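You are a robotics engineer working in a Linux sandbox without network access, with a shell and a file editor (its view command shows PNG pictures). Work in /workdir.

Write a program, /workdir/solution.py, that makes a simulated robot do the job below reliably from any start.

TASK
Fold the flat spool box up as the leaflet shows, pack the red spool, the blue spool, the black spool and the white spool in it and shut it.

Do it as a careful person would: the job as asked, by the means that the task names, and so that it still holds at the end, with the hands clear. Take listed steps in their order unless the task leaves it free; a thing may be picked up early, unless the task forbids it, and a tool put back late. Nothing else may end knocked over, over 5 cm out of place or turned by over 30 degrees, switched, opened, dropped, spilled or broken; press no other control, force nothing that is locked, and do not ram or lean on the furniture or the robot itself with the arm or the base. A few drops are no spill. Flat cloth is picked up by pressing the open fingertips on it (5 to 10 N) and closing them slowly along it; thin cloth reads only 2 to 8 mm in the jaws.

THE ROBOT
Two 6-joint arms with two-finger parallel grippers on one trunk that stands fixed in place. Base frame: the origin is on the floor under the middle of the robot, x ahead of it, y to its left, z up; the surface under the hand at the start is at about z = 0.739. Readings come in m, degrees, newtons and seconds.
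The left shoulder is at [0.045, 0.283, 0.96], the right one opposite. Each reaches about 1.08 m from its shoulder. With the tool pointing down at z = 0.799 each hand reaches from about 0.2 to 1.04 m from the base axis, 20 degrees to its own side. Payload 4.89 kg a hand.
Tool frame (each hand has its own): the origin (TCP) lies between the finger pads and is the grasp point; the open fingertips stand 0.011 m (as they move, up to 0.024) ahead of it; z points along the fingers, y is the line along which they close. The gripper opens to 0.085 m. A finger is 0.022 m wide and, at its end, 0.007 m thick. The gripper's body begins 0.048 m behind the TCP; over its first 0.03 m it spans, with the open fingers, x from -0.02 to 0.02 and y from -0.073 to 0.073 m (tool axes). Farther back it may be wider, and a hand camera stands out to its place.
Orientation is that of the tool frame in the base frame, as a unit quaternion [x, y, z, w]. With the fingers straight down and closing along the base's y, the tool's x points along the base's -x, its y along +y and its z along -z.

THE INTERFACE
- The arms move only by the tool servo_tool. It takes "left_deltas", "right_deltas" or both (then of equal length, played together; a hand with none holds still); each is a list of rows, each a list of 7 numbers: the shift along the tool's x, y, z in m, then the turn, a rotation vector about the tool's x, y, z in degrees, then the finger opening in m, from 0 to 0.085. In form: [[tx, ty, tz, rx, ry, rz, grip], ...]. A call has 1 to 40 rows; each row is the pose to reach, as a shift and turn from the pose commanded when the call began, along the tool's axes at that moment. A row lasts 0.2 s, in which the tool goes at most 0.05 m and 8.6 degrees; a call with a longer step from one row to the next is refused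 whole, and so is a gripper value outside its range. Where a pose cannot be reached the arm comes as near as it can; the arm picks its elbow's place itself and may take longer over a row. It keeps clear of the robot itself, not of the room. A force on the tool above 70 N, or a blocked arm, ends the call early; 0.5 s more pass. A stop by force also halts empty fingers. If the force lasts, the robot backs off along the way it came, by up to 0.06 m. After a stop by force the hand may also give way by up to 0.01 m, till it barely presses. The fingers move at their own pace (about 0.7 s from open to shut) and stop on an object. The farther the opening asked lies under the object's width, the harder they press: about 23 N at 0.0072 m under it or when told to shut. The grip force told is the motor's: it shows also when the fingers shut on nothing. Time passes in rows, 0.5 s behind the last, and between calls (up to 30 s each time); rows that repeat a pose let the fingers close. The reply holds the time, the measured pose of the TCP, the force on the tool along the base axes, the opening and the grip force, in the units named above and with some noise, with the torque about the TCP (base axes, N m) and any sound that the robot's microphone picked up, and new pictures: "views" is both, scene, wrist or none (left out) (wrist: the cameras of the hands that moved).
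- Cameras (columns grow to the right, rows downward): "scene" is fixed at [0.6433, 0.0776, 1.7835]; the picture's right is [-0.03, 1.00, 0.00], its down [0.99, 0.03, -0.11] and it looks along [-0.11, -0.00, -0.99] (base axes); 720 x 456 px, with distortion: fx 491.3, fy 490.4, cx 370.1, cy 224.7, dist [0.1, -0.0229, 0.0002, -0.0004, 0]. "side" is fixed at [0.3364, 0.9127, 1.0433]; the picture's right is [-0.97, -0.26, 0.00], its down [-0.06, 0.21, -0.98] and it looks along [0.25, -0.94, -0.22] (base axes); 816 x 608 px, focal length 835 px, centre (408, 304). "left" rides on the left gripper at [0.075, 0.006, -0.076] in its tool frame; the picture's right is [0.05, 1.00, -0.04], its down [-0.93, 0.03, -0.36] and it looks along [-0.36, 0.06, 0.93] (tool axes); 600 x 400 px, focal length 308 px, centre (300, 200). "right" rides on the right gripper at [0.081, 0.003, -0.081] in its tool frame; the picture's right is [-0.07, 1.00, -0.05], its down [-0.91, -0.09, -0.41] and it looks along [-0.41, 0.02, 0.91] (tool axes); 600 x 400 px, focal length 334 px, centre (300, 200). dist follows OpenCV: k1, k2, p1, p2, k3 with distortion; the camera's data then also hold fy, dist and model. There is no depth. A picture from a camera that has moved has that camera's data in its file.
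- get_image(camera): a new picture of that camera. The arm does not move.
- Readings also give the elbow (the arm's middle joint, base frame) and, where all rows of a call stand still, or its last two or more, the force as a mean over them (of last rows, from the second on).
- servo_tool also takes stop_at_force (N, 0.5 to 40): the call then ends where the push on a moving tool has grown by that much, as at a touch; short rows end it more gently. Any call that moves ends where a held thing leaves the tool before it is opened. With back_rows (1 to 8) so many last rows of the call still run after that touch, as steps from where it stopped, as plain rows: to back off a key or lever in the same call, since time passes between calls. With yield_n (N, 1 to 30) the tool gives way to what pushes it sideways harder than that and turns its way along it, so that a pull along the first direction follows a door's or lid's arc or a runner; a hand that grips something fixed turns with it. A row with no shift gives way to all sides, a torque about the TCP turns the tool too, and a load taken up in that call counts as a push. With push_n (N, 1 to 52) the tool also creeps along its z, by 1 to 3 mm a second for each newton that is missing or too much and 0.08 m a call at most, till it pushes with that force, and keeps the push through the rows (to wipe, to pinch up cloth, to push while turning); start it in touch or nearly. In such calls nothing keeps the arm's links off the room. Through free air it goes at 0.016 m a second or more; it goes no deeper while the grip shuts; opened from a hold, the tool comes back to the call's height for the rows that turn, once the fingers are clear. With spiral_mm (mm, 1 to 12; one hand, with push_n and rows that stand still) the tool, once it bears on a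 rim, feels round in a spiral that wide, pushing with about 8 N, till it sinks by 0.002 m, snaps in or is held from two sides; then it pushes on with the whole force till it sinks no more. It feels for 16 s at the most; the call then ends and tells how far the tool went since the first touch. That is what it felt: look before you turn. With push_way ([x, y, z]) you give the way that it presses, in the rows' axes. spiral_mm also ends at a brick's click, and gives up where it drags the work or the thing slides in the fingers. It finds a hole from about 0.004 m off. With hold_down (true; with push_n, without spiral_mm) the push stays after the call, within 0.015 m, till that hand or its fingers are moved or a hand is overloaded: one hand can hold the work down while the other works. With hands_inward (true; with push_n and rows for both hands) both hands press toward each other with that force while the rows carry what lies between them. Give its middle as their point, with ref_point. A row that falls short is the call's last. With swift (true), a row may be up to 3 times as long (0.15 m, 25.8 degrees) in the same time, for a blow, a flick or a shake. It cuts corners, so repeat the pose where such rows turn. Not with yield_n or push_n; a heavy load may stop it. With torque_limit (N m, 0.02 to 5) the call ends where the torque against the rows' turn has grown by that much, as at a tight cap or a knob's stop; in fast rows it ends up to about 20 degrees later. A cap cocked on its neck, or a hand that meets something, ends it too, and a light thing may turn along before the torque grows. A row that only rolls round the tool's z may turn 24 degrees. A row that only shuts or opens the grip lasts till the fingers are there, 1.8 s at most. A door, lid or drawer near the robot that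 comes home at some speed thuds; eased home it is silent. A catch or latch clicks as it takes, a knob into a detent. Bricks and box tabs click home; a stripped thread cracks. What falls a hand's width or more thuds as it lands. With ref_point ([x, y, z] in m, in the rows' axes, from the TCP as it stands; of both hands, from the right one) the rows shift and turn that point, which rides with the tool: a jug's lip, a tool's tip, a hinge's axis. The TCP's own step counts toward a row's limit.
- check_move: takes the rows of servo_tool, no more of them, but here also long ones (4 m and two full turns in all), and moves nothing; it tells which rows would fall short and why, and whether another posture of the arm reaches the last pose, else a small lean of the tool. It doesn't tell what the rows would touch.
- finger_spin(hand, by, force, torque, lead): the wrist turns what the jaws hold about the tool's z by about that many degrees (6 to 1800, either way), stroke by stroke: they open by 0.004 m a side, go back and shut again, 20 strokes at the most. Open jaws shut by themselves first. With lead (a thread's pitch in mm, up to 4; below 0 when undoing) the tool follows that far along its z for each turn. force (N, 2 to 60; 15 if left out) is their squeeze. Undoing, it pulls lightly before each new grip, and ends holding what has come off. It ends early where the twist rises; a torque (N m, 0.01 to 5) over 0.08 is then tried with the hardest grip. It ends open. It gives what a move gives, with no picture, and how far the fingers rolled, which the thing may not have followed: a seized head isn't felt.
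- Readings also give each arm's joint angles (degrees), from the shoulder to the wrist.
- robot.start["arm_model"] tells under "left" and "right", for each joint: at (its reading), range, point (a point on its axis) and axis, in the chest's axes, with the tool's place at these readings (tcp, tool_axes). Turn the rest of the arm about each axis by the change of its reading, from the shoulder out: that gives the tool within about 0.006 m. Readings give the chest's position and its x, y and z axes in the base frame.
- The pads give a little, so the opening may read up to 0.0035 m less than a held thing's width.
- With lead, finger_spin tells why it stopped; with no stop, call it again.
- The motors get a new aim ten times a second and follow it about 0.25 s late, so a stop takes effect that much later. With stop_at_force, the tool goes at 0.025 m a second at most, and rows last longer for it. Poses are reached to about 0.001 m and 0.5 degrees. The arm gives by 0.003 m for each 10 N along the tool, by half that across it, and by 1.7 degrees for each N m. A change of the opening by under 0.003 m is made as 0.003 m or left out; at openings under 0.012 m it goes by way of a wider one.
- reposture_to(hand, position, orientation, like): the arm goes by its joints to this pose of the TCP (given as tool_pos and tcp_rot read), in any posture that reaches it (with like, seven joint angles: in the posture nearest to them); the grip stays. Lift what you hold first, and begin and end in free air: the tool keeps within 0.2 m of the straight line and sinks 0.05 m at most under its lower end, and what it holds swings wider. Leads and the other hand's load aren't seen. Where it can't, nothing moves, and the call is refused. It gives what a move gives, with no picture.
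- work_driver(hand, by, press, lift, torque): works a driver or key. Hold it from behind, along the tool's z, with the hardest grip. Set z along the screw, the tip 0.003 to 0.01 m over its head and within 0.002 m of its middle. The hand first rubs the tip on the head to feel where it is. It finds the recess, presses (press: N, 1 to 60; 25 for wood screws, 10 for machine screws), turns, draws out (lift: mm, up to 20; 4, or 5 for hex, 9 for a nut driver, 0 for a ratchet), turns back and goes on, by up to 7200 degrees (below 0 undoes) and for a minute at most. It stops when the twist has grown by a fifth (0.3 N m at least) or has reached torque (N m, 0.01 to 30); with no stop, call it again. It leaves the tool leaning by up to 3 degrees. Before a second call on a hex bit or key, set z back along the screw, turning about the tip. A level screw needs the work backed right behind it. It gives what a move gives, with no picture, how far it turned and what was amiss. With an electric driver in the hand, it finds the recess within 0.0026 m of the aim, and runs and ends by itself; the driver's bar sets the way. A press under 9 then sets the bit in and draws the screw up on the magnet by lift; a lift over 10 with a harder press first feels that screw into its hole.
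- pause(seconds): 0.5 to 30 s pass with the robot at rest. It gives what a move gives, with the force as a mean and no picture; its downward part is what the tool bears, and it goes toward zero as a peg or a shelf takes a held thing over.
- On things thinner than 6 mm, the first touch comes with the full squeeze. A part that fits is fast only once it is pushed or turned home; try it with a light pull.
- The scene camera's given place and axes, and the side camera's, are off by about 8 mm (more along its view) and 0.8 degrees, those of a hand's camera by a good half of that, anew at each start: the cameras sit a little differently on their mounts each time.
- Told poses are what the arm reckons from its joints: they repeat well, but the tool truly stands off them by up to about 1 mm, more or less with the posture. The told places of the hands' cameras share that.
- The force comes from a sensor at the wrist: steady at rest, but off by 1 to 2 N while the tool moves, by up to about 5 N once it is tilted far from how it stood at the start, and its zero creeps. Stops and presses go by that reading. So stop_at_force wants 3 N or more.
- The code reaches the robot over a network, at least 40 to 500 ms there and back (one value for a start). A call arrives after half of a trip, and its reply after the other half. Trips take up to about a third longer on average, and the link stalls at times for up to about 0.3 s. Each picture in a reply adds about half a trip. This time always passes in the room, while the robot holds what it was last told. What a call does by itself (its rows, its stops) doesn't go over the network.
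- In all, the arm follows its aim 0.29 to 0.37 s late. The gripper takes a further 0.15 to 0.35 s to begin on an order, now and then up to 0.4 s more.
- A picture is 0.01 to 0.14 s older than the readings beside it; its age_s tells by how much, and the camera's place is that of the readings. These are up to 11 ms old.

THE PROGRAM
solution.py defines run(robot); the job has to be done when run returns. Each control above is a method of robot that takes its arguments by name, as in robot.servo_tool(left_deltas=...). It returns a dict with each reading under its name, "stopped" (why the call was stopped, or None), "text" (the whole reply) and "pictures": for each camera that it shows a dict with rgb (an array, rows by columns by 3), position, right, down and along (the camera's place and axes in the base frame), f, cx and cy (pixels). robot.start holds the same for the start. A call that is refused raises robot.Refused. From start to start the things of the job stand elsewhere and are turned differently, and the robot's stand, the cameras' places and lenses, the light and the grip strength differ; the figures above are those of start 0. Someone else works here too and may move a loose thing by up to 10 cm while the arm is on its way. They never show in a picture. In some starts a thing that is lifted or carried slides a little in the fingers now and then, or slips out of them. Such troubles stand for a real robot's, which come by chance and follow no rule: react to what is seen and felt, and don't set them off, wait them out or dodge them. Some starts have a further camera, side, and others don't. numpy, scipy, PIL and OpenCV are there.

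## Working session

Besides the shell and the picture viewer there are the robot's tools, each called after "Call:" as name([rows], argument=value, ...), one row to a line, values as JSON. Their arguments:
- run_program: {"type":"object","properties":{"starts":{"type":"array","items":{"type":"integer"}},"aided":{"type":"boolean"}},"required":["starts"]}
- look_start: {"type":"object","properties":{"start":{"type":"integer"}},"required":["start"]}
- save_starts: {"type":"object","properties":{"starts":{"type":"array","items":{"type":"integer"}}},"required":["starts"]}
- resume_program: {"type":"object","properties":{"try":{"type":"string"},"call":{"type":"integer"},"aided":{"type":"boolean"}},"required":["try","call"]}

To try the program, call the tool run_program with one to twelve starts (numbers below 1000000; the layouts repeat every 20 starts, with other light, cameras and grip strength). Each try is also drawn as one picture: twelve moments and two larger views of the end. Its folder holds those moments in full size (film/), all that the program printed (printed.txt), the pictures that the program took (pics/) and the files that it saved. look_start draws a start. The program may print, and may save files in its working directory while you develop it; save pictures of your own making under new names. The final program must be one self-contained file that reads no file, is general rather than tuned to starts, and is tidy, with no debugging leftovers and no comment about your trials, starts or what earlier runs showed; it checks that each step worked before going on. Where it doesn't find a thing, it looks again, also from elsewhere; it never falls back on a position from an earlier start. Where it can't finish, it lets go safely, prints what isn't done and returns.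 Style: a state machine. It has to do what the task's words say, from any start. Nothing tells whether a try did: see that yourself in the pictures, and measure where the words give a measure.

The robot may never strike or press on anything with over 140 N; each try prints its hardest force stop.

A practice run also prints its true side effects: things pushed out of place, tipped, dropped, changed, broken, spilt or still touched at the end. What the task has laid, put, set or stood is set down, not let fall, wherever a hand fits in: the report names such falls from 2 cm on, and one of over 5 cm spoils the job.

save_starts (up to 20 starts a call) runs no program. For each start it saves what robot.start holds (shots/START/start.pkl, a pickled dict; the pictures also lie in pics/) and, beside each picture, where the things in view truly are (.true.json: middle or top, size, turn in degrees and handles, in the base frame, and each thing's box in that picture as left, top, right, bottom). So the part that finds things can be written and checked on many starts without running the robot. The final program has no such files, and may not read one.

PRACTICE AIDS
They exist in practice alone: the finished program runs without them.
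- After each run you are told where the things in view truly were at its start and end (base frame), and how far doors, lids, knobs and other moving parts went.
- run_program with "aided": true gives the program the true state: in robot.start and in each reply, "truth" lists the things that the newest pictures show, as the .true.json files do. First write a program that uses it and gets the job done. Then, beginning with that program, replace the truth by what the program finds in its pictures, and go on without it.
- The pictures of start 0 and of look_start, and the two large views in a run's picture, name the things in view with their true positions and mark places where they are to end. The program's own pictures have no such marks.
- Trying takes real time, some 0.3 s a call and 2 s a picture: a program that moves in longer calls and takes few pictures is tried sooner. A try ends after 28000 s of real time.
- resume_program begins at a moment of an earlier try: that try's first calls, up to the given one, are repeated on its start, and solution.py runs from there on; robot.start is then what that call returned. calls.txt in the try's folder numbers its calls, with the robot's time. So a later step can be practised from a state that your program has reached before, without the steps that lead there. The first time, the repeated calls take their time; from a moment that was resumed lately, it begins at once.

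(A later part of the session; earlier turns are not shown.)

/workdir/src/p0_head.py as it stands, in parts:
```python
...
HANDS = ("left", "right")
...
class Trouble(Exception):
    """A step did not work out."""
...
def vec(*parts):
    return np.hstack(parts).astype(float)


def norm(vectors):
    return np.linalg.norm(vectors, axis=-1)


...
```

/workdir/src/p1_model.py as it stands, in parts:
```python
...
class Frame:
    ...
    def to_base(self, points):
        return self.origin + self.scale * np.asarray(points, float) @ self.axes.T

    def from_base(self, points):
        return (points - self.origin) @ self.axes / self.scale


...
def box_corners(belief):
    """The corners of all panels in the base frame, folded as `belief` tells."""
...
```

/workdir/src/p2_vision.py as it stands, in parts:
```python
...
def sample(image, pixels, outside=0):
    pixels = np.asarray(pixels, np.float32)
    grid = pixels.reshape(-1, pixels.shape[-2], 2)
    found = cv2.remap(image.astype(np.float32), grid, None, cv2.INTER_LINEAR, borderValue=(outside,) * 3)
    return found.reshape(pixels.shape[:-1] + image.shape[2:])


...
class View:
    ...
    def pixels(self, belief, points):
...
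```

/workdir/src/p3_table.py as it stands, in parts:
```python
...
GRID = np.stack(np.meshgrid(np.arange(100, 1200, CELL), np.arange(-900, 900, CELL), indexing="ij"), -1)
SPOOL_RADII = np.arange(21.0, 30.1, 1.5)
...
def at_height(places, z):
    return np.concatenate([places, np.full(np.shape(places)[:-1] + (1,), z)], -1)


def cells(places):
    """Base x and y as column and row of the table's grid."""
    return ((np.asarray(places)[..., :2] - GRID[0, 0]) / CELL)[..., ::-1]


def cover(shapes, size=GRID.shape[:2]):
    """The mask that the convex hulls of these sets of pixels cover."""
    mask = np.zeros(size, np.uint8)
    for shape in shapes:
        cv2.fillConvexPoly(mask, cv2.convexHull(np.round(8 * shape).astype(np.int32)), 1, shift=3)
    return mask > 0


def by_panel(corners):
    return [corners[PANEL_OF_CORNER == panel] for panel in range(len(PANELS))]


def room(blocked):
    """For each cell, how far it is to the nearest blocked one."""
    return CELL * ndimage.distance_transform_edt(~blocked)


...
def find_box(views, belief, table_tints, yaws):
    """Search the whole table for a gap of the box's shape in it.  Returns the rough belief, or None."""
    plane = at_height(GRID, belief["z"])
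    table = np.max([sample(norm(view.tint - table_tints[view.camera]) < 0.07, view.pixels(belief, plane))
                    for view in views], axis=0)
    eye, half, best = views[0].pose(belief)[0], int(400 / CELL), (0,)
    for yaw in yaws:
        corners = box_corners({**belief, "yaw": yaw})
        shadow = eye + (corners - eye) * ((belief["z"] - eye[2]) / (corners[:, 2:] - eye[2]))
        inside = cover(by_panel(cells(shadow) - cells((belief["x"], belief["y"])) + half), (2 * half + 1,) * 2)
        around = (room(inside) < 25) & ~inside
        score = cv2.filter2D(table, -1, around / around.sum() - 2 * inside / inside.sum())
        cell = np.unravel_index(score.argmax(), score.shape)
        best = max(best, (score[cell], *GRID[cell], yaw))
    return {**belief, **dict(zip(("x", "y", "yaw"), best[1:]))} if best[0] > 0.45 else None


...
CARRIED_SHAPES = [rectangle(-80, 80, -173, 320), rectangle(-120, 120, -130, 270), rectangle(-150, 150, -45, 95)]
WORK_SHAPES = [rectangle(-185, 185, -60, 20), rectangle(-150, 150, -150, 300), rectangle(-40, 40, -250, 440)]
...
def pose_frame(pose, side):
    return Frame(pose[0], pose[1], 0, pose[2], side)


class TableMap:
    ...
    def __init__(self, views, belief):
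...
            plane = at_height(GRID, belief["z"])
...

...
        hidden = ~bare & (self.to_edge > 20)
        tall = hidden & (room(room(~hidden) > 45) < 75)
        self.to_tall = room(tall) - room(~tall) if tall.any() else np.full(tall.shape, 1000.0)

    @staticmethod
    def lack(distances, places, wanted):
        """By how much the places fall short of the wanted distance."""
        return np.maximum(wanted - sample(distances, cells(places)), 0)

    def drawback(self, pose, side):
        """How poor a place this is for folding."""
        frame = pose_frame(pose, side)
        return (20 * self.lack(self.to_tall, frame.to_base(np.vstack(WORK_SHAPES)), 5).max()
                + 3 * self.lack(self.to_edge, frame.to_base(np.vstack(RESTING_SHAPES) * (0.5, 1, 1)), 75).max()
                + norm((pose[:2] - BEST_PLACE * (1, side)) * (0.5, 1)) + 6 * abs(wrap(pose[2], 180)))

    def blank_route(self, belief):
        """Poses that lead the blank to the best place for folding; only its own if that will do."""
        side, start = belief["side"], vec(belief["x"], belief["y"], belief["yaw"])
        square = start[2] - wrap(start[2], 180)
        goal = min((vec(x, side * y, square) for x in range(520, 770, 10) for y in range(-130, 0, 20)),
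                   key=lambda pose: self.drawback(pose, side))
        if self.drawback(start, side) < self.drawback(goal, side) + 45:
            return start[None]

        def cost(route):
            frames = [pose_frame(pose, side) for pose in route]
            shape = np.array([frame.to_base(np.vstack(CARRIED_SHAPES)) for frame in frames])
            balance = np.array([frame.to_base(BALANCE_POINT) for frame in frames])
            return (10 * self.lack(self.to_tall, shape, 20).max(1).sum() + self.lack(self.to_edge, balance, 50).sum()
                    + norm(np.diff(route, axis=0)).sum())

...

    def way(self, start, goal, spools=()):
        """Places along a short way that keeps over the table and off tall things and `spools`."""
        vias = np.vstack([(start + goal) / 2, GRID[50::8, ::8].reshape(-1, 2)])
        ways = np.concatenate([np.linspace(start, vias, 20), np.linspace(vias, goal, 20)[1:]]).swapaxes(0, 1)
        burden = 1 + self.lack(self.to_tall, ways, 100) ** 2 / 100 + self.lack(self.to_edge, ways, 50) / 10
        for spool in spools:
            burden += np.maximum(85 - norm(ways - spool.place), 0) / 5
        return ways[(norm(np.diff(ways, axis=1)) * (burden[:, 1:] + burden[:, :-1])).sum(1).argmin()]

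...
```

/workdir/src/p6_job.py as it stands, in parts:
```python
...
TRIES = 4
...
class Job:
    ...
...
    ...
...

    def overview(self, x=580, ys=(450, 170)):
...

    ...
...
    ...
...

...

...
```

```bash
    arms.go(hand, *map(at, np.linspace(-50, peak, 16)), rest=1)
    arms.pause(SETTING_TIME - 1)
    arms.go(hand, *map(at, np.linspace(peak, 70, 7)))


def raise_front(arms, hand, start):
    def at(angle, overlap=None):
        return FRONT_LEAF.pad_on(angle, overlap or np.interp(angle, (30, 70), (6, 20)), 20)

    start = max(start, 7)
    fork_under(arms, hand, FRONT_LEAF, start, 6)
    arms.go(hand, *(nudged(at(a), EY * min(6, a / 2.5)) for a in np.linspace(start, 70, 13)),
            at(72, 35), at(76, 50), *(at(a, 52) for a in (80, 85, 90, 95)), rest=4)
    arms.go(hand, at(85, 50), at(75, 45), at(65, 25), at(55, 15), at(45, 10), at(35, 10), rest=2)
    arms.shift(hand, vec(0, -5, 45))


def roll_front(arms, hand, start):
    """Stand the front wall up, roll the inner wall over the ears and push its tabs into the slots."""
    gap, rim = 34, INNER_Y - RIM_Y

    def inner_pad(y, z):
        return Pose(vec(0, y - gap / 2, z), DOWN, gap)

    def behind_wall(angle):
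        return inner_pad(-WALL_Y - FRONT_LEAF.length * cos(angle) - 13, FRONT_LEAF.length * sin(angle) - 12.5)

    def over_rim(angle):
        return inner_pad(-WALL_Y + (rim + 28) * sin(angle) - CARD / 2 * cos(angle) - FINGER_THICKNESS,
                         WALL_HEIGHT - CARD / 2 + (rim + 28) * cos(angle) + CARD / 2 * sin(angle))

    arms.hop(hand, 110, nudged(behind_wall(start - 4), -11 * EY))
    arms.go(hand, *map(behind_wall, np.linspace(start - 4, 90, 9)), rest=1)
    arms.go(hand, *map(over_rim, (20, 40, 60, 75, 90)), pace=3, rest=2)
    arms.go(hand, inner_pad(-59, 14), inner_pad(-60, 6), pace=3, rest=2)
    arms.go(hand, inner_pad(-63, 6), inner_pad(-87, 9), pace=2, rest=3)
    arms.go(hand, inner_pad(-68, 12), inner_pad(-68, 70), pace=10)


def press_rim(arms, hand, x):
    arms.hop(hand, 70, Pose(vec(x, 4.5 - WALL_Y, WALL_HEIGHT + 12), DOWN, 0))
    arms.touch(hand, -15 * EZ)
    arms.shift(hand, 0 * EZ, rest=5, push_n=18)
    arms.shift(hand, 20 * EZ)


def lid_axes(angle):
    """The way along the lid to its flap, and the way its inside faces."""
    return vec(0, cos(angle), sin(angle)), vec(0, -sin(angle), cos(angle))


def raise_back(arms, hand, start):
    """Swing back wall and lid up as one, by the lip of the flap."""
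    def at(angle, overlap):
        return BACK_LEAF.pad_on(angle, overlap, np.interp(angle, (2, 18, 35, 100), (20, 45, 45, 10)))

    start = max(start, 2)
    fork_under(arms, hand, BACK_LEAF, start, 4)
    angles = np.hstack([start, np.arange(start + 3, 104, 5), 105])
    arms.go(hand, *(nudged(at(a, np.interp(a, (10, 35), (4, 20))), -2 * EY) for a in angles), pace=11, rest=1)
    arms.pause(SETTING_TIME - 1)
    arms.go(hand, *(at(a, 20) for a in np.linspace(100, 33, 10)), rest=1)
    arms.shift(hand, vec(0, 50, 25))


def pinch_and_roll(arms, hand, grip, out, back):
    """Pinch a panel of the lid, turn it along the poses `out`, hold it, and ease it along `back`."""
    wide = grip._replace(gap=50)
    arms.travel({hand: [drawn_back(wide, 75), wide]})
    arms.go(hand, grip, rest=3)
    arms.go(hand, *out, rest=20)
    arms.go(hand, *back, rest=1)
    loose = back[-1]._replace(gap=20)
    arms.go(hand, loose)
    arms.go(hand, drawn_back(loose, 60))


def fold_wing(arms, hand, s, slope, start, peak):
    """A wing is left springy, short of upright: its friction on the side is what keeps the lid shut."""
    ahead, inside = lid_axes(slope)

    def at(angle):
        along = s * EX * cos(angle) + inside * sin(angle)
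        return Pose(BACK_CREASE + 163 * ahead + s * WING_X * EX + 19.2 * along,
                    aim(-ahead * cos(22) - along * sin(22), -s * along), 0)

    arms.hop(hand, 230, Pose(vec(80 * s, 330, 210), DOWN))
    pinch_and_roll(arms, hand, at(start), [at(a) for a in np.linspace(start, peak, 16)],
                   [at(a) for a in np.linspace(peak, 55, 7)])
    arms.travel({hand: [Pose(vec(80 * s, 330, 230), DOWN)]})


def fold_flap(arms, hand, slope, start):
    def at(angle, tilt):
        along = lid_axes(tilt + angle)[0]
        return Pose(BACK_CREASE + (FLAP_Y - WALL_Y) * lid_axes(tilt)[0] + 9 * along, aim(-along), 0)

    arms.hop(hand, 230, Pose(vec(0, 330, 210), DOWN))
    pinch_and_roll(arms, hand, at(start, slope), [at(*step) for step in np.linspace((start, slope), (110, 22), 16)],
                   [at(*step) for step in np.linspace((110, 22), (64, slope), 8)])


def crimp_flap(arms, hand, slope, peak):
    """Close the fingers round the flap's crease, one on the lid and one on the flap."""
    def at(angle, tilt=slope + 4, ease=0, out=0):
        lean = min(38, (180 - angle) / 2)
        contact = 26 * lid_axes(angle)[0] - CARD / 2 * lid_axes(angle)[1]
        gap = (contact[2] + CARD / 2) / cos(lean)
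        middle = contact - gap / 2 * lid_axes(-lean)[1] + (FLAP_Y - WALL_Y + out) * EY
        return Pose(BACK_CREASE + turn(EX, tilt) @ middle, aim(-lid_axes(tilt - lean)[0]), gap + ease)

    arms.travel({hand: [at(62, slope - 6, out=30)]})
    arms.go(hand, at(62, slope - 6), *map(at, np.linspace(62, 110, 7)), rest=1)
    for angle in np.linspace(120, peak, 4):
        arms.go(hand, at(angle, ease=-2), rest=2)
    arms.pause(SETTING_TIME)
    arms.go(hand, *(at(a, ease=4) for a in np.linspace(peak, 62, 10)), at(62, slope - 6, 4), at(62, slope - 6, 4, 40))


def lower_lid(arms, hands, back, lid):
    """Press the wings in from both sides and carry the lid down by them till they are between the sides."""
    def squeeze(back, lid, half_width):
        ahead, inside = lid_axes(back + lid)
        middle = BACK_CREASE + (RIM_Y - WALL_Y) * lid_axes(back)[0] + 128 * ahead + 21 * inside
        axes = {s: aim(vec(-0.2 * s, -0.25 * s, -1)) for s in hands}
        return {hand: Pose(middle + s * (half_width * EX - FINGER_HALF_WIDTH * axes[s][:, 0]), axes[s], 0)
                for s, hand in hands.items()}

    def paths(steps):
        return {hand: [squeeze(*step)[hand] for step in steps] for hand in hands.values()}

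    beside = squeeze(back, lid, WING_X + 35)
    for hand in hands.values():
        arms.hop(hand, 250, nudged(beside[hand], 80 * EZ))
    arms.travel({hand: [pose] for hand, pose in beside.items()})
    arms.move(paths([(back, lid, WING_X - 0.5)]), pace=6, rest=2)
    totals = np.linspace(back + lid, 165, 14)
    backs = np.minimum(totals - lid, np.interp(totals, (145, 165), (91, 88.5)))
    arms.move(paths([(b, total - b, WING_X - 0.5) for b, total in zip(backs, totals)]), pace=10, rest=3)
    arms.move(paths([(88.5, 76.5, WING_X + 18)]), pace=6, rest=2)
    arms.travel({hand: [Pose(arms.goal(hand) + 60 * EZ)] for hand in hands.values()})


def tuck_flap(arms, presser, guide):
    """Press the lid home while the other hand guides the flap in behind the front wall."""
    arms.travel({guide: [Pose(vec(0, -170, 130), aim(vec(0, 1, -1)), 0), Pose(vec(0, -110, 80))]})
    arms.hop(presser, 130, Pose(vec(0, -45, 100), aim(vec(0, -0.2, -1)), 0))
    arms.move({presser: [Pose(vec(0, -45, 72))], guide: [Pose(vec(0, -92, 50))]}, pace=15)
    arms.go(guide, Pose(vec(0, -80.5, 50)), pace=4, rest=1)
    arms.go(presser, Pose(vec(0, -45, 58)), pace=4, rest=1)
    arms.go(guide, Pose(vec(0, -140, 100)))
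    arms.go(presser, Pose(vec(0, -47, WALL_HEIGHT - 1)), pace=3, rest=1)
    arms.pause(SETTING_TIME + 1)
    arms.shift(presser, 15 * EZ, pace=5)


E
cat > src/p6_job.py <<'E'
# ------------------------------------------------------------------------------------------------
# The job
# ------------------------------------------------------------------------------------------------

ROUGH_TABLE_Z = 739.0
ARM_SIDE = {"left": 1, "right": -1}
HOME = {hand: Pose(vec(450, 500 * side, 300), DOWN, OPEN) for hand, side in ARM_SIDE.items()}
POSE_SLACK = {"x": 8, "y": 8, "yaw": 2}
FRONT_VIEW = viewpoint(vec(-25, -90, 280), vec(0, -65, 0))
BACK_VIEW = viewpoint(vec(-25, 180, 300), vec(0, 160, 0))
LID_VIEW = viewpoint(vec(-25, 230, 400), vec(0, 110, 0))
FLAP_VIEW = viewpoint(vec(-25, -70, 330), vec(0, 80, 0))
SHUT_VIEW = viewpoint(vec(-25, 300, 270), vec(0, 60, 0))
NESTS = dict(zip(SPOOLS, (vec(-35, 37, 0), vec(35, 37, 0), vec(-35, -33, 0), vec(35, -33, 0))))
GRASP_HEIGHT = 6.0
TRIES = 4


class State(Enum):
    SURVEY = "find the box and the spools"
    CLEAR = "move the spools out of the way"
    PLACE = "lay the flat box square to the robot"
    SIDES = "fold the sides up"
    FRONT_EARS = "fold the front ears in"
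    FRONT_WALL = "raise the front wall"
    ROLL = "roll the inner wall over and lock its tabs"
    BACK_EARS = "fold the back ears in"
    BACK_WALL = "raise the back wall"
    WINGS = "fold the lid's wings"
    FLAP = "fold the lid's flap"
    PACK = "pack the spools"
    SHUT = "shut the lid"
    DONE = "done"


class Job:
    """One method for each state.  Each looks, does what is missing, checks it and returns the next state."""

    def __init__(self, robot):
        self.arms = Arms(robot)
        self.belief = first_belief(ROUGH_TABLE_Z)
        self.palettes = {}
        self.table = None
        self.spools = {}
        self.holder = None
        self.carrier = None

    @property
    def lid_hand(self):
        return "left" if self.belief["side"] > 0 else "right"

    @property
    def front_hand(self):
        return "right" if self.belief["side"] > 0 else "left"

    def use_table_frame(self):
        self.arms.frame = Frame(z=self.belief["z"])

    def use_box_frame(self):
        self.arms.frame = box_frame(self.belief)

    def go_home(self, *hands):
        frame = self.arms.frame
        self.use_table_frame()
        away = [hand for hand in hands if norm(self.arms.goal(hand) - HOME[hand].tip) > 20]
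        if away:
            tips = {hand: self.arms.goal(hand) for hand in away}
            self.arms.travel({hand: [Pose(vec(tip[:2], max(tip[2], 240))), HOME[hand]] for hand, tip in tips.items()})
        if self.holder in hands:
            self.holder = None
        self.arms.frame = frame

    # Looking

    def view(self, camera):
        return self.arms.view(camera).sort_pixels(self.palettes[camera])

    def overview(self, x=600, ys=(450, 170)):
        """Pictures of the whole table from the scene camera and from both hands."""
        self.go_home(*HANDS)
        self.use_table_frame()
        views = [self.arms.view("scene")]
        for y in ys:
            self.arms.travel({hand: [Pose(vec(x, side * y, 330), aim(vec(-0.2, 0, -1)), OPEN)]
                              for hand, side in ARM_SIDE.items()})
            views += [self.arms.view(hand) for hand in HANDS]
        return views

    def note_spools(self, views):
        self.spools = {}
        for view in views:
            for colour, spool in find_spools(view, self.belief).items():
                if colour not in self.spools or spool.score > self.spools[colour].score:
                    self.spools[colour] = spool

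    def look(self, hand, pose, guesses=({},)):
        """Look at the box from `pose`.  Of the guesses at its folds, the one that fits best is refined."""
        self.use_box_frame()
        if norm(self.arms.goal(hand) - pose.tip) > 15:
            self.arms.hop(hand, min(pose.tip[2], 230), pose)
        view = self.view(hand)
        settling = {name: 1.0 for name, *_ in PANELS if self.belief[name]}
        fits = [fit_box([view], {**self.belief, **guess}, {**POSE_SLACK, **settling, **dict.fromkeys(guess, 10)}, 8)
                for guess in guesses]
        belief, support = max(fits, key=lambda fit: fit[1] + 8 * (fit is fits[0]))
        if support < 60:
            raise Trouble("the box is not where it was")
        self.belief = belief
        self.use_box_frame()
        return view

    def angle(self, hand, pose, fold, *guesses):
        self.look(hand, pose, [{fold: guess} for guess in guesses])
        return self.belief[fold]

    def height_of(self, fold):
        panel = [name for name, *_ in PANELS].index(fold)
        return by_panel(box_corners(self.belief))[panel][:, 2].max() - self.belief["z"] - CARD

    # Handling

    def hold(self, hand):
        """Press the box's floor on the table with this hand, which leans out of the other's way."""
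        self.use_box_frame()
        if self.holder == hand:
            return
        at_lid = hand == self.lid_hand
        self.go_home(self.front_hand if at_lid else self.lid_hand)
        self.look(hand, BACK_VIEW if at_lid else FRONT_VIEW)
        y, lean = (55, 25) if at_lid else (-5, -20)
        self.arms.hop(hand, 120, Pose(vec(0, y, 14), aim(vec(0, -sin(lean), -cos(lean))), 0))
        if not self.arms.touch(hand, -18 * EZ):
            raise Trouble("the box's floor was not felt")
        self.arms.shift(hand, 0 * EZ, rest=5, push_n=35, push_way=-EZ, hold_down=True)
        self.holder = hand

    def raise_lip(self, hand, pose, leaf, push, angle, folds):
        """Bend a flat leaf till a finger can get under its edge.  `folds` is how it should look then."""
        for attempt in range(TRIES + 1):
            if self.height_of(list(folds)[-1]) > 5:
                return
            if attempt < TRIES:
                bend_lip(self.arms, hand, leaf, push + 2 * attempt, angle)
                self.look(hand, pose, [folds, dict.fromkeys(folds, 0)])
        raise Trouble("an edge of the card does not come off the table")

    def spot_spool(self, hand, colour):
        """Hover over a spool, following it if it was moved.  Returns the axes to grasp it with."""
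        others = [spool for name, spool in self.spools.items() if name != colour]
        for height in (100, 100, 200, 100, 100):
            place = self.spools[colour].place
            axes = self.table.grasp_axes(place, others)
            via = self.table.way(self.arms.goal(hand)[:2], place)[19]
            self.arms.hop(hand, 100, Pose(vec(via, max(height, self.arms.goal(hand)[2])), axes, OPEN), Pose(vec(place, height)))
            seen = find_spools(self.view(hand), self.belief, place, (170, 170), 1.0).get(colour)
            if seen and seen.score > 0.7:
                self.spools[colour] = seen
                if norm(seen.place - place) < 30 and height == 100:
                    return self.table.grasp_axes(seen.place, others)
        del self.spools[colour]
        raise Trouble(f"the {colour} spool is not where it was")

    def grasp_spool(self, hand, colour):
        self.use_table_frame()
        for _ in range(TRIES):
            axes = self.spot_spool(hand, colour)
            spool = self.spools[colour]
            self.arms.travel({hand: [Pose(vec(spool.place, 70), axes), Pose(vec(spool.place, WALL_HEIGHT + 8))]})
            if not self.arms.touch(hand, vec(spool.place, GRASP_HEIGHT) - self.arms.goal(hand)):
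                self.arms.shift(hand, 0 * EZ, gap=2 * spool.radius - 12, rest=3)
                if abs(self.arms.gap(hand) - 2 * spool.radius + 1) < 5:
                    self.carrier = hand
                    return
                self.arms.shift(hand, 0 * EZ, gap=OPEN, rest=2)
        raise Trouble(f"the {colour} spool could not be grasped")

    def carry_spool(self, colour, goal, axes):
        """Carry the grasped spool to `goal`, low over the table.  False if it slipped out."""
        others = [spool for name, spool in self.spools.items() if name != colour]
        way = self.table.way(self.spools[colour].place, goal, others)
        crowded = any(norm(way - spool.place).min() < 80 for spool in others)
        height = GRASP_HEIGHT + 12 + SPOOL_HEIGHT * crowded
        return self.carry_through(colour, Pose(vec(way[0], height)), Pose(vec(way[19], height)), Pose(vec(goal, height), axes))

    def carry_through(self, colour, *poses):
        hand, spool = self.carrier, self.spools[colour]
        arrived = self.arms.go(hand, *poses, pace=25)
        self.spools[colour] = spool._replace(place=self.arms.frame.to_base(self.arms.tip(hand))[:2])
        if arrived and self.arms.gap(hand) > 2 * spool.radius - 7:
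            return True
        self.set_down()
        return False

    def set_down(self):
        """Lower the carrying hand till the spool stands, and let go of it."""
        hand, self.carrier = self.carrier, None
        self.arms.touch(hand, (1 - self.arms.goal(hand)[2]) * EZ)
        self.arms.shift(hand, 0.5 * EZ, gap=min(OPEN, max(self.arms.gap(hand), 50) + 10), rest=2)
        self.arms.travel({hand: [Pose(vec(self.arms.goal(hand)[:2], 100))]})

    def let_go(self):
        """Set down what is held and take both hands clear."""
        self.use_table_frame()
        if self.carrier:
            self.set_down()
        for hand in sorted(HANDS, key=lambda hand: hand == self.holder):
            if self.arms.goal(hand)[2] < 230:
                back = -self.arms.measured(hand)[1][:, 2]
                self.arms.shift(hand, 5 * back, gap=max(self.arms.gap(hand), 12), rest=2)
                self.arms.shift(hand, 60 * back, pace=15)
        self.go_home(*HANDS)

    def look_again(self):
        """Find the box and the spools anew, wherever they are now."""
        views = [view.sort_pixels(self.palettes[view.camera]) for view in self.overview(640, (400, 150))]
        self.go_home(*HANDS)
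        tints = {camera: palette[0] for camera, palette in self.palettes.items()}
        rough = find_box(views, self.belief, tints, self.belief["yaw"] + np.arange(-45, 46, 5))
        fits = [fit_box(views, start, {"x": 30, "y": 30, "yaw": 8}) for start in (self.belief, rough) if start]
        self.belief = max(fits, key=lambda fit: fit[1])[0]
        self.note_spools(views)

    # The states

    def survey(self):
        views = self.overview()
        cameras = ("scene",) + HANDS

        def of(camera):
            return [view for view in views if view.camera == camera]

        def calibrate(slack, reach):
            self.palettes = {camera: (tints[camera], card_tint(of(camera), self.belief)) for camera in cameras}
            for view in views:
                view.sort_pixels(self.palettes[view.camera])
            for camera in cameras:
                spread = vec(8, 8, 12, 0.8, 0.8, 0.8, 0.8) * (1 if camera == "scene" else 0.6)
                slack.update(zip(mount_keys(camera), spread))
            self.belief, support = fit_box(views, self.belief, slack, reach)
            if support < 60 * len(views):
                raise Trouble("the outline that was seen is not that of the box")

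        self.belief = {**first_belief(ROUGH_TABLE_Z), "x": BEST_PLACE[0]}
        tints = {camera: table_tint(of(camera), self.belief) for camera in cameras}
        rough = find_box(views, self.belief, tints, range(0, 360, 5))
        if rough is None:
            views += self.overview(700, (300, 120))[1:]
            rough = find_box(views, self.belief, tints, range(0, 360, 5))
        if rough is None:
            raise Trouble("the flat box was not found")
        self.belief = rough
        calibrate({"x": 20, "y": 20, "z": 8, "yaw": 5, "scale": 0.03}, 20)
        middle = vec(box_frame(self.belief).to_base(BALANCE_POINT)[:2], 0)
        for hand, other in (HANDS, HANDS[::-1]):
            self.go_home(other)
            side = ARM_SIDE[hand]
            for eye, roll in (((0, 0, 300), 80), ((-110, 0, 230), 0), ((0, 120 * side, 300), 0), ((0, 0, 300), -70)):
                self.arms.travel({hand: [viewpoint(middle + eye, middle, turn(EZ, roll * side) @ -EX)]})
                views.append(self.arms.view(hand))
        calibrate({"x": 10, "y": 10, "z": 8, "yaw": 3, "scale": 0.03}, 12)
        self.belief["side"] = 1 if cos(self.belief["yaw"]) >= 0 else -1
        self.table = TableMap(views, self.belief)
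        self.note_spools(views[:5])
        return State.CLEAR

    def clear(self):
        route, side = self.table.blank_route(self.belief), self.belief["side"]
        allowed = self.table.spool_spots(route, side, 5)
        good = (self.table.spool_spots(route, side, 35) & (self.table.to_edge > 80) & (self.table.to_tall > 110)
                & (GRID[..., 0] < 850))
        for _ in range(3 * TRIES):
            self.need_spools()
            in_the_way = [name for name, spool in self.spools.items() if sample(allowed, cells([spool.place]))[0] < 0.5]
            if not in_the_way:
                return State.PLACE
            colour = min(in_the_way, key=lambda name: side * self.spools[name].place[1])
            hand, other = HANDS if self.spools[colour].place[1] > 100 * side else HANDS[::-1]
            self.go_home(other)
            others = [spool for name, spool in self.spools.items() if name != colour]
            spots = GRID[good & np.all([norm(GRID - spool.place) > 95 for spool in others], axis=0)]
            if not len(spots):
                raise Trouble("there is no room for the spools")
            shoulder = vec(45, 420 * ARM_SIDE[hand])
            goal = spots[(norm(spots - self.spools[colour].place) + 5 * np.maximum(norm(spots - shoulder), 800)).argmin()]
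            self.grasp_spool(hand, colour)
            if self.carry_spool(colour, goal, self.table.grasp_axes(goal, others)):
                self.set_down()
        raise Trouble("the spools do not stay out of the way")

    def need_spools(self):
        for colour in SPOOLS:
            if colour not in self.spools:
                raise Trouble(f"the {colour} spool was not found")

    def place(self):
        route = self.table.blank_route(self.belief)
        if len(route) == 1:
            return State.SIDES
        self.go_home(*HANDS)
        self.use_box_frame()
        arms, frame = self.arms, self.arms.frame
        far_is_left = frame.axes[1, 0] > -0.15 * self.belief["side"]
        hands = dict(zip((FAR, NEAR), HANDS if far_is_left else HANDS[::-1]))
        camera = -EX * np.sign(frame.axes[0, 0])
        leans = {s: aim(vec(-0.1 * s, 0, -1), camera) for s in hands}
        grips = {s: vec(s * (SIDE_EDGE_X + FINGER_HALF_WIDTH + 4), CARRY_GRIP_Y, 8) for s in hands}
        for s, hand in hands.items():
            arms.hop(hand, 120, Pose(grips[s], leans[s], OPEN))
            arms.touch(hand, -9 * EZ)
        arms.move({hand: [Pose(arms.goal(hand) + 0.5 * EZ)] for hand in HANDS}, rest=6, push_n=7, hands_inward=True)
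        held = {s: arms.goal(hand) for s, hand in hands.items()}
        paths = {hand: [] for hand in HANDS}
        for pose, lift in [(pose, 5) for pose in route] + [(route[-1], 1)]:
            there = box_frame({**self.belief, **dict(zip(("x", "y", "yaw"), pose))})
            for s, hand in hands.items():
                paths[hand].append(Pose(frame.from_base(there.to_base(held[s] + lift * EZ)), frame.axes.T @ there.axes @ leans[s]))
        arms.move(paths, pace=10, rest=2)
        self.belief.update(zip(("x", "y", "yaw"), route[-1]))
        self.use_box_frame()
        arms.move({hand: [Pose(arms.goal(hand) + 6 * s * EX)] for s, hand in hands.items()}, pace=3)
        arms.travel({hand: [Pose(arms.goal(hand) + 100 * EZ)] for hand in HANDS})
        self.go_home(self.front_hand)
        self.look(self.lid_hand, BACK_VIEW)
        if len(self.table.blank_route(self.belief)) > 1:
            raise Trouble("the flat box did not come along")
        return State.SIDES

    def sides(self):
        self.hold(self.lid_hand)
        hand = self.front_hand
        self.look(hand, FRONT_VIEW)
        for s in (FAR, NEAR):
            fold, peak = ("side", s), 160
            self.raise_lip(hand, FRONT_VIEW, SIDE_LEAF[s], 17, 32, {fold: 12})
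            while self.belief[fold] < 80:
                if peak > 175:
                    raise Trouble("a side does not stay up")
                fold_side(self.arms, hand, s, self.belief[fold], peak)
                ears = dict.fromkeys((("front ear", s), ("back ear", s)), -15)
                self.look(hand, FRONT_VIEW, [{fold: 87, **ears}, {fold: 50}, {fold: 12}])
                peak += 6
        return State.FRONT_EARS

    def fold_ears(self, hand, pose, name, end):
        for s in (FAR, NEAR):
            fold_ear(self.arms, hand, s, end, 147)
            self.belief[name, s] = 85
            self.look(hand, pose, [{("side", s): self.belief["side", s]}])

    def front_ears(self):
        self.hold(self.lid_hand)
        self.fold_ears(self.front_hand, FRONT_VIEW, "front ear", -1)
        return State.FRONT_WALL

    def front_wall(self):
        self.hold(self.lid_hand)
        hand = self.front_hand
        self.raise_lip(hand, FRONT_VIEW, INNER_LEAF, 14, 44, {"front": 3, "inner": 10})
        if self.belief["front"] < 30:
            raise_front(self.arms, hand, self.belief["front"])
            self.look(hand, FRONT_VIEW, [{"front": angle, "inner": self.belief["inner"]} for angle in (46, 25, 3)])
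        if self.belief["front"] < 30:
            raise Trouble("the front wall did not come up")
        return State.ROLL

    def roll(self):
        self.hold(self.lid_hand)
        hand = self.front_hand
        self.arms.sounds = ""
        roll_front(self.arms, hand, self.belief["front"])
        self.belief.update({"front": 90, "rim": 90, "inner": 90, ("side", FAR): 90, ("side", NEAR): 90})
        self.belief.update({("front ear", s): 90 for s in (FAR, NEAR)})
        self.look(hand, FRONT_VIEW)
        press_rim(self.arms, hand, 0)
        self.look(hand, FRONT_VIEW)
        if self.arms.sounds.count("click") < 2:
            raise Trouble("the tabs did not click home")
        return State.BACK_EARS

    def back_ears(self):
        self.hold(self.front_hand)
        self.look(self.lid_hand, BACK_VIEW)
        self.fold_ears(self.lid_hand, BACK_VIEW, "back ear", 1)
        return State.BACK_WALL

    def back_wall(self):
        self.hold(self.front_hand)
        hand = self.lid_hand
        self.raise_lip(hand, BACK_VIEW, FLAP_LEAF, 15, 40, {"flap": 17})
        if self.belief["back"] < 30:
            raise_back(self.arms, hand, self.belief["back"])
            self.look(hand, LID_VIEW, [{"back": angle, "flap": self.belief["flap"]} for angle in (40, 20, 0)])
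        if self.belief["back"] < 30:
            raise Trouble("the back wall did not come up")
        return State.WINGS

    def wings(self):
        self.hold(self.front_hand)
        hand = self.lid_hand
        for s in (FAR, NEAR):
            fold = "wing", s
            if self.belief[fold] < 40:
                fold_wing(self.arms, hand, s, self.belief["back"], self.belief[fold], 100)
                if self.angle(hand, LID_VIEW, fold, 55, 25, 0) < 40:
                    raise Trouble("a wing of the lid did not fold")
        return State.FLAP

    def flap(self):
        self.hold(self.front_hand)
        hand = self.lid_hand
        fold_flap(self.arms, hand, self.belief["back"], self.belief["flap"])
        crimp_flap(self.arms, hand, self.belief["back"], 152)
        self.go_home(hand)
        self.holder = None
        if self.angle(self.front_hand, FLAP_VIEW, "flap", 92, 60, 20) < 75:
            raise Trouble("the lid's flap did not fold")
        return State.PACK

    def in_box(self, colour):
        place = box_frame(self.belief).from_base(vec(self.spools[colour].place, 0))
        return np.abs(place[:2]).max() < 55

    def watch_box(self):
        view = self.look(self.lid_hand, LID_VIEW)
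        return find_spools(view, self.belief, self.arms.frame.origin[:2], (125, 125), 1.0)

    def pack(self):
        self.need_spools()
        hand = self.front_hand
        self.go_home(hand)
        for colour in SPOOLS:
            for attempt in range(TRIES + 1):
                seen = self.watch_box()
                if colour in seen:
                    self.spools[colour] = seen[colour]
                    if self.in_box(colour):
                        break
                if attempt == TRIES:
                    raise Trouble(f"the {colour} spool is not in the box")
                self.pack_spool(hand, colour)
        return State.SHUT

    def pack_spool(self, hand, colour):
        nest, frame = NESTS[colour], box_frame(self.belief)
        axes = aim(-EZ, vec(-1, -np.sign(nest[0] * nest[1]), 0))
        door = vec(nest[0], -WALL_Y - 75, 0)
        self.grasp_spool(hand, colour)
        if not self.carry_spool(colour, frame.to_base(door)[:2], frame.axes @ axes * (1, frame.side, 1)):
            return
        self.watch_box()
        over = (WALL_HEIGHT + GRASP_HEIGHT + 9) * EZ
        if self.carry_through(colour, Pose(door + over), Pose(nest + over, axes), Pose(nest + over - 8 * EZ)):
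            self.set_down()
        self.arms.travel({hand: [Pose(vec(0, -200, 120))]})

    def shut(self):
        hands = {FAR: self.lid_hand, NEAR: self.front_hand}
        self.look(self.lid_hand, LID_VIEW)
        lower_lid(self.arms, hands, self.belief["back"], self.belief["lid"])
        tuck_flap(self.arms, self.lid_hand, self.front_hand)
        self.go_home(self.front_hand)
        self.belief.update({"back": 90, "lid": 90, "flap": 90, ("wing", FAR): 90, ("wing", NEAR): 90})
        if self.angle(self.lid_hand, SHUT_VIEW, "lid", 90, 80, 65, 45) < 85:
            raise Trouble("the lid does not stay shut")
        self.go_home(self.lid_hand)
        return State.DONE


def run(robot):
    job = Job(robot)
    state, setbacks, shaken = State.SURVEY, Counter(), False
    while state is not State.DONE and setbacks[state] < TRIES:
        try:
            if shaken:
                job.let_go()
                if state is not State.SURVEY:
                    job.look_again()
            shaken = False
            state = getattr(job, state.name.lower())()
        except (Trouble, robot.Refused) as trouble:
            print(f"While trying to {state.value}: {trouble}")
            setbacks[state] += 1
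            shaken = True
    if state is State.DONE:
        print("The box is folded, packed and shut.")
        return
    try:
        job.let_go()
    except (Trouble, robot.Refused) as trouble:
        print(f"The hands could not be taken fully clear: {trouble}")
    states = list(State)
    print("Not done: " + "; ".join(step.value for step in states[states.index(state):-1]))
E
cat > dev/hook.py <<'E'

# ---- dev hook
import pickle, base64, zlib, traceback, inspect
np.set_printoptions(precision=1,suppress=True,linewidth=200)
_NAMES={'front':'front wall','rim':'wall top','inner':'inner wall','back':'back wall','lid':'lid','flap':'lid flap'}
def _tp(T):
    M={('flat spool box','centre'):0,('left side','pivot'):-81.5,('right side','pivot'):81.5,('front wall','pivot'):-86.6j,('back wall','pivot'):86.6j}
    flat=lambda n:abs(T.get(n,{'now':9})['now'])<2
    if flat('back wall'): M.update({('lid','pivot'):125.7j,('lid flap','pivot'):288.6j,('left lid wing','pivot'):-77.1+207.2j,('right lid wing','pivot'):77.1+207.2j})
    if flat('front wall'): M.update({('wall top','pivot'):-125.6j})
    K=[k for k in M if k[0] in T]
    A=np.array([M[k] for k in K]); B=np.array([T[k[0]][k[1]][:2] for k in K])@[1000,1000j]
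    a=np.angle(np.sum((B-B.mean())*np.conj(A-A.mean()))+57**2*np.exp(1j*np.radians(T['flat spool box']['yaw']))); c=B.mean()-A.mean()*np.exp(1j*a)
    return np.array([c.real,c.imag,np.degrees(a)])
class _Spy:
    def __init__(s,r): s.r=r; s.start=r.start; s.Refused=r.Refused; s.n=DEV.get('n',0); s.T={}; s.log=open('log.txt','w'); s.job=None; s.t=0
    def __getattr__(s,name):
        def f(**kw):
            r=getattr(s.r,name)(**kw); s.n+=1; s.t=r.get('t',s.t)
            if r.get('truth'): s.T={t['name'].replace('flat spool box ',''):t for t in r['truth']}
            st=[x for x in inspect.stack(0)[1:7] if x.function not in('move','go','shift','travel','hop','pause','touch','view')]
            hs=[h for h in HANDS if h+'_deltas' in kw or name=='pause']; F=s.job.arms.frame; o=f"{s.n} {s.t:.0f} {st[0].function} {name[:3]}"
            for h in hs:
                R=Rotation.from_quat(r[h+'_tcp_rot']).as_matrix(); g=1000*r[h+'_opening']
                o+=f" {h[0]}{F.from_base(1000*np.array(r[h+'_tool_pos'])+R[:,2]*tip_ahead(g))} F{np.array(r[h+'_ft_force'])@F.axes} g{g:.1f}"
            X=[l[:150] for l in r['text'].split('\n') if not l.startswith(('left_','right_','chest','t:','left joints','right joints','stopped in row','stops so far'))]
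            print(' '.join(o.split()),(r.get('stopped') or '')[:60],X if X and name!='get_image' else '',file=s.log,flush=True)
            return r
        return f
_run=run; _look=Job.look; _init=Job.__init__; _fit=fit_box; _S={}; _D={'looks':[],'states':{}}
def fit_box(*a,**k):
    r=_fit(*a,**k); _S.setdefault('sup',[]).append(int(r[1])); return r
def _cmp(j,tag):
    sp=j.arms.robot; T=sp.T; b=j.belief; o=f"{sp.n} {tag} sup{_S.pop('sup','')}"
    if 'flat spool box' in T:
        tp=_tp(T); o+=f" err{vec(box_frame(b).from_base(vec(tp[:2],0))[:2],wrap(tp[2]-b['yaw']))}"
    o+=f" at{vec(b['x'],b['y'],b['yaw'])}"
    for n,*_ in PANELS:
        tn=_NAMES.get(n) if isinstance(n,str) else ('right ' if n[1]*b['side']>0 else 'left ')+n[0].replace('wing','lid wing')
        t=T[tn]['now'] if tn in T else np.nan; old=_S.get(n,(0,0))
        if abs(b[n]-old[0])>1.5 or abs(t-old[1])>1.5:
            o+=f" {n if isinstance(n,str) else n[0].replace(' ear','E')+'+-'[n[1]<0]}={b[n]:.0f}"+(f"/{t:.0f}" if t==t else ''); _S[n]=(b[n],t if t==t else old[1])
    print(' '.join(o.split()))
def _lk(j,*a,**k):
    before=dict(j.belief)
    try: return _look(j,*a,**k)
    finally:
        _cmp(j,'look'); _D['looks'].append((j.arms.robot.n,before,a[2:],dict(j.belief),j.arms.robot.T))
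Job.look=_lk
def _wrap(name):
    f=getattr(Job,name)
    def g(j):
        sp=j.arms.robot
        if DEV.get('resume'):
            st=DEV.pop('resume'); d=pickle.loads(zlib.decompress(base64.b64decode(DEV['data'])))
            j.belief,j.palettes,j.holder=d['belief'],d['palettes'],d['holder']; j.spools={k:Spool(*v) for k,v in d['spools'].items()}; j.arms.aimed=d['aimed']
            j.table=TableMap.__new__(TableMap); j.table.to_edge,j.table.to_tall=[np.cumsum(a,1)/2. for a in d['table']]; j.use_box_frame()
            return State[st.upper()]
        if name==DEV.get('stop'): raise KeyboardInterrupt
        _S['k',name]=_S.get(('k',name),0)+1
        print(f"== {name} call {sp.n} t {sp.t:.0f}")
        _D['states'][sp.n]=dict(state=name,belief=dict(j.belief),palettes=j.palettes,holder=j.holder,spools={k:tuple(v) for k,v in j.spools.items()},aimed=dict(j.arms.aimed))
        try: r=f(j)
        except (Trouble,sp.Refused) as e:
            _S['bad']=_S.get('bad',0)+1
            if _S['bad']>=DEV.get('troubles',1): print('TROUBLE',sp.n,e); raise KeyboardInterrupt
            raise
        if name=='survey':
            _cmp(j,'survey z%.1f s%.4f'%(j.belief['z'],j.belief['scale'])); print({k[:3]:(*map(int,v.place),round(float(v.score),2)) for k,v in j.spools.items()},j.table.blank_route(j.belief)[-1])
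            _D['table']=[np.diff(np.round(np.clip(a,-200,200)*2),axis=1,prepend=0).astype(np.int16) for a in(j.table.to_edge,j.table.to_tall)]
        return r
    setattr(Job,name,g)
for _s in list(State)[:-1]: _wrap(_s.name.lower())
def _in(j,r): _init(j,r); r.job=j
Job.__init__=_in
def run(robot):
    sp=_Spy(robot)
    try: _run(sp)
    except KeyboardInterrupt: pass
    except Exception: print(traceback.format_exc()[-900:])
    print('end',sp.n,sp.t); pickle.dump(_D,open('dev.pkl','wb'))
    for c in ('side','scene'):
        try: robot.get_image(camera=c)
        except Exception: pass
    print('.'*3000)
E
cat > dev/build.py <<'E'
"""build.py [final] [stop=state] [troubles=n] [resume=try:call]"""
import sys,glob,pickle,zlib,base64
A=dict((a.split('=')+[1])[:2] for a in sys.argv[1:])
s=''.join(open(f).read() for f in sorted(glob.glob('/workdir/src/p*.py')))
if 'final' not in A:
    D={k:(int(v) if k=='troubles' else v) for k,v in A.items()}
    if 'resume' in A:
        t,n=A['resume'].split(':'); P=pickle.load(open(f'/workdir/runs/{t}/dev.pkl','rb')); d=P['states'][int(n)]
        for f in sorted(glob.glob(f"/workdir/runs/*_{t.split('_')[1]}/dev.pkl")):
            Q=pickle.load(open(f,'rb'))
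            if 'table' in Q: d['table']=Q['table']
        D.update(resume=d['state'],n=int(n),data=base64.b64encode(zlib.compress(pickle.dumps(d))).decode())
    s+=f'\nDEV={D!r}\n'+open('/workdir/dev/hook.py').read()
compile(s,'solution.py','exec'); open('/workdir/solution.py','w').write(s)
E
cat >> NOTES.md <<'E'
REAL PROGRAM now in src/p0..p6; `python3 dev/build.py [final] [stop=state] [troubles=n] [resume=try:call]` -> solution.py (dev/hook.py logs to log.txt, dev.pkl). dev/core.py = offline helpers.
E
python3 dev/build.py; cat > dev/t3.py <<'E'
from core import *
ims=[]
for d in sorted(glob.glob('/workdir/runs/029*')):
    V=[load(f) for f in pics(d)]; V=V[-1:]+V[:-1]
    class A:
        def __init__(s): s.i=5
        def travel(s,*a): pass
        def view(s,h): s.i+=1; return V[s.i-1]
    j=Job.__new__(Job); j.arms=A(); j.overview=lambda:V[:5]; j.go_home=lambda *a:0
    t0=time.time(); j.survey(); b=j.belief; t1=time.time(); r=j.table.blank_route(b); print(d[-8:],t1-t0,time.time()-t1,r[[0,len(r)//2,-1]].ravel(),{k[:3]:(*map(int,v.place),round(float(v.score),2)) for k,v in j.spools.items()})
    im=np.zeros(GRID.shape[:2]+(3,),np.uint8); im[j.table.to_edge>0]=(120,60,0); im[j.table.to_tall<0]=255
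    im[j.table.spool_spots(r,b['side'],35)&(j.table.to_edge>80)&(j.table.to_tall>110)&(GRID[...,0]<850)]=(0,120,0)
    for p,c in ((r[0],(0,0,200)),(r[-1],(80,160,200))): im[cover(by_panel(cells(box_corners({**b,'x':p[0],'y':p[1],'yaw':p[2]}))))]=c
    for s in j.spools.values():
        cv2.circle(im,tuple(cells(s.place).astype(int)),6,(255,0,255),1)
        cv2.polylines(im,[cells(j.table.way(s.place,vec(600,-400))).astype(np.int32)],False,(0,255,255))
    ims.append(im)
grid(ims,2)
E
python3 dev/t3.py
```

```text
_start16 2.9448940753936768 0.023435115814208984 [649.03 -90.92  32.1  604.52 -80.46  16.05 620.   -70.     0.  ] {'blu': (503, 243, 1.04), 'bla': (696, 288, 1.08), 'red': (552, -420, 1.2), 'whi': (714, -342, 1.21)}
_start19 2.731461763381958 0.023212194442749023 [ 522.53 -144.22    4.49  531.26 -107.11    2.25  540.    -70.      0.  ] {'bla': (689, 258, 1.07), 'blu': (513, -420, 0.99), 'red': (576, 367, 1.18), 'whi': (650, -348, 1.18)}
9_start3 2.7341508865356445 0.023319244384765625 [529.51   4.45  14.79 574.75 -32.77   7.39 620.   -70.    -0.  ] {'bla': (680, -220, 1.01), 'blu': (809, -150, 0.9), 'red': (593, 387, 1.19), 'whi': (702, 459, 1.22)}
9_start7 2.7038700580596924 0.023499727249145508 [ 676.73 -177.93  111.68  675.39 -198.34  125.34  670.     70.    180.  ] {'bla': (635, -549, 1.0), 'blu': (684, 172, 1.09), 'red': (755, -367, 1.16), 'whi': (566, 150, 1.23)}
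```

View /workdir/dev/m0.png

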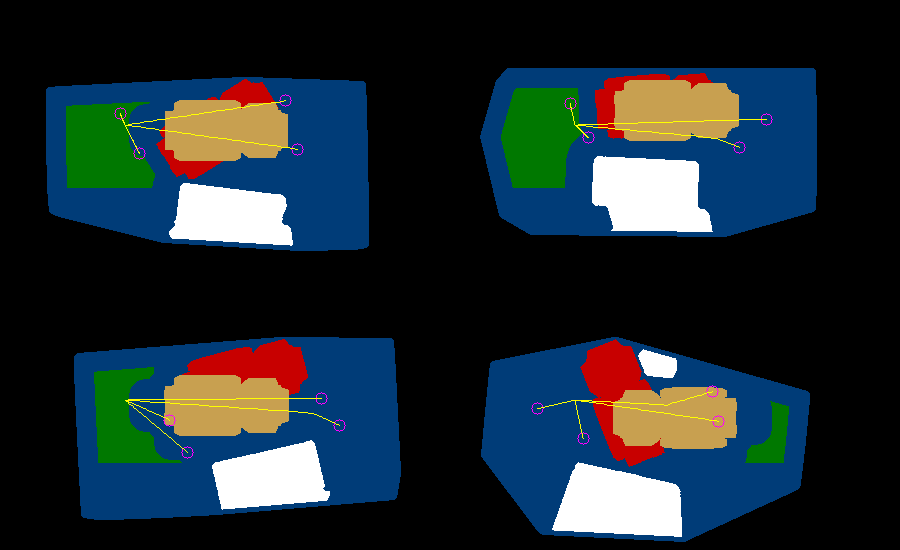

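```bash
cd /workdir && python3 - <<'E'
s=open('src/p3_table.py').read()
a=s.index('        plane = at_height(GRID, belief["z"])\n        bare'); b=s.index('        hidden = ~bare')
s=s[:a]+'''        def seen_bare(some):
            plane = at_height(GRID, belief["z"])
            seen = np.max([sample(view.is_table, view.pixels(belief, plane)) for view in some], axis=0) > 0.5
            return ndimage.binary_opening(seen, iterations=2)

        blank = room(cover(by_panel(cells(box_corners(belief))))) < 12
        top = seen_bare([view for view in views if view.camera in HANDS])
        parts, _ = ndimage.label(top | blank)
        self.to_edge = room(~cover([cells(GRID[top & (parts == parts[blank][0])])]))
        bare = ndimage.binary_closing(seen_bare(views) | blank, iterations=3)
'''+s[b:]
a=s.index('    def spool_spots'); b=s.index('    def way(')
s=s[:a]+'''    @staticmethod
    def spool_room(route, side):
        """By how much a spool is out of the blank's and the hands' way, and ahead of the lid."""
        work = pose_frame(route[-1], side)
        shapes = [work.to_base(shape) for shape in WORK_SHAPES]
        shapes += [pose_frame(pose, side).to_base(shape) for pose in route for shape in CARRIED_SHAPES]
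        return np.minimum(room(cover(map(cells, shapes))) - SPOOL_RADII[-1], -work.from_base(at_height(GRID, 0))[..., 1])

    def spool_spot(self, spool_room, start, shoulder, spools):
        """The best place to which to take the spool at `start`."""
        to_spools = np.min([norm(GRID - spool.place) for spool in spools], axis=0)
        cost = norm(GRID - start) + 5 * np.maximum(norm(GRID - shoulder) - 780, 0)
        for distance, least, ample in ((spool_room, 12, 35), (self.to_edge, 45, 85), (self.to_tall, 70, 110),
                                       (to_spools, 80, 100)):
            cost += np.where(distance < least, np.inf, 10 * np.maximum(ample - distance, 0))
        if np.isinf(cost.min()):
            raise Trouble("there is no room for the spools")
        return GRID[np.unravel_index(cost.argmin(), cost.shape)]

'''+s[b:]
open('src/p3_table.py','w').write(s)
s=open('src/p6_job.py').read()
a=s.index('        route, side = self.table.blank_route'); b=s.index('            self.grasp_spool(hand, colour)\n            if self.carry')
s=s[:a]+'''        side = self.belief["side"]
        spool_room = self.table.spool_room(self.table.blank_route(self.belief), side)
        for _ in range(3 * TRIES):
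            self.need_spools()
            in_the_way = [name for name, spool in self.spools.items() if self.table.lack(spool_room, [spool.place], 5)[0]]
            if not in_the_way:
                return State.PLACE
            colour = min(in_the_way, key=lambda name: side * self.spools[name].place[1])
            start = self.spools[colour].place
            hand, other = HANDS if start[1] > 100 * side else HANDS[::-1]
            others = [spool for name, spool in self.spools.items() if name != colour]
            goal = self.table.spool_spot(spool_room, start, ARM_BASE * (1, ARM_SIDE[hand]), others)
            self.go_home(other)
'''+s[b:]
s=s.replace('HOME = {','ARM_BASE = vec(45, 420)\nHOME = {').replace('x=600, ys','x=580, ys')
open('src/p6_job.py','w').write(s)
E
python3 dev/build.py; cat > dev/out.sh <<'E'
# out.sh [run number]: printed text of the last (or given) run call
cd /workdir; n=${1:-$(ls runs | tail -1 | cut -c1-3)}; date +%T; for d in runs/${n}_*; do echo "### $d"; grep -v '^\.\.\.\.\.' $d/printed.txt | cut -c1-260 | tail -${2:-100}; done
E
```

```text
(no output)
```

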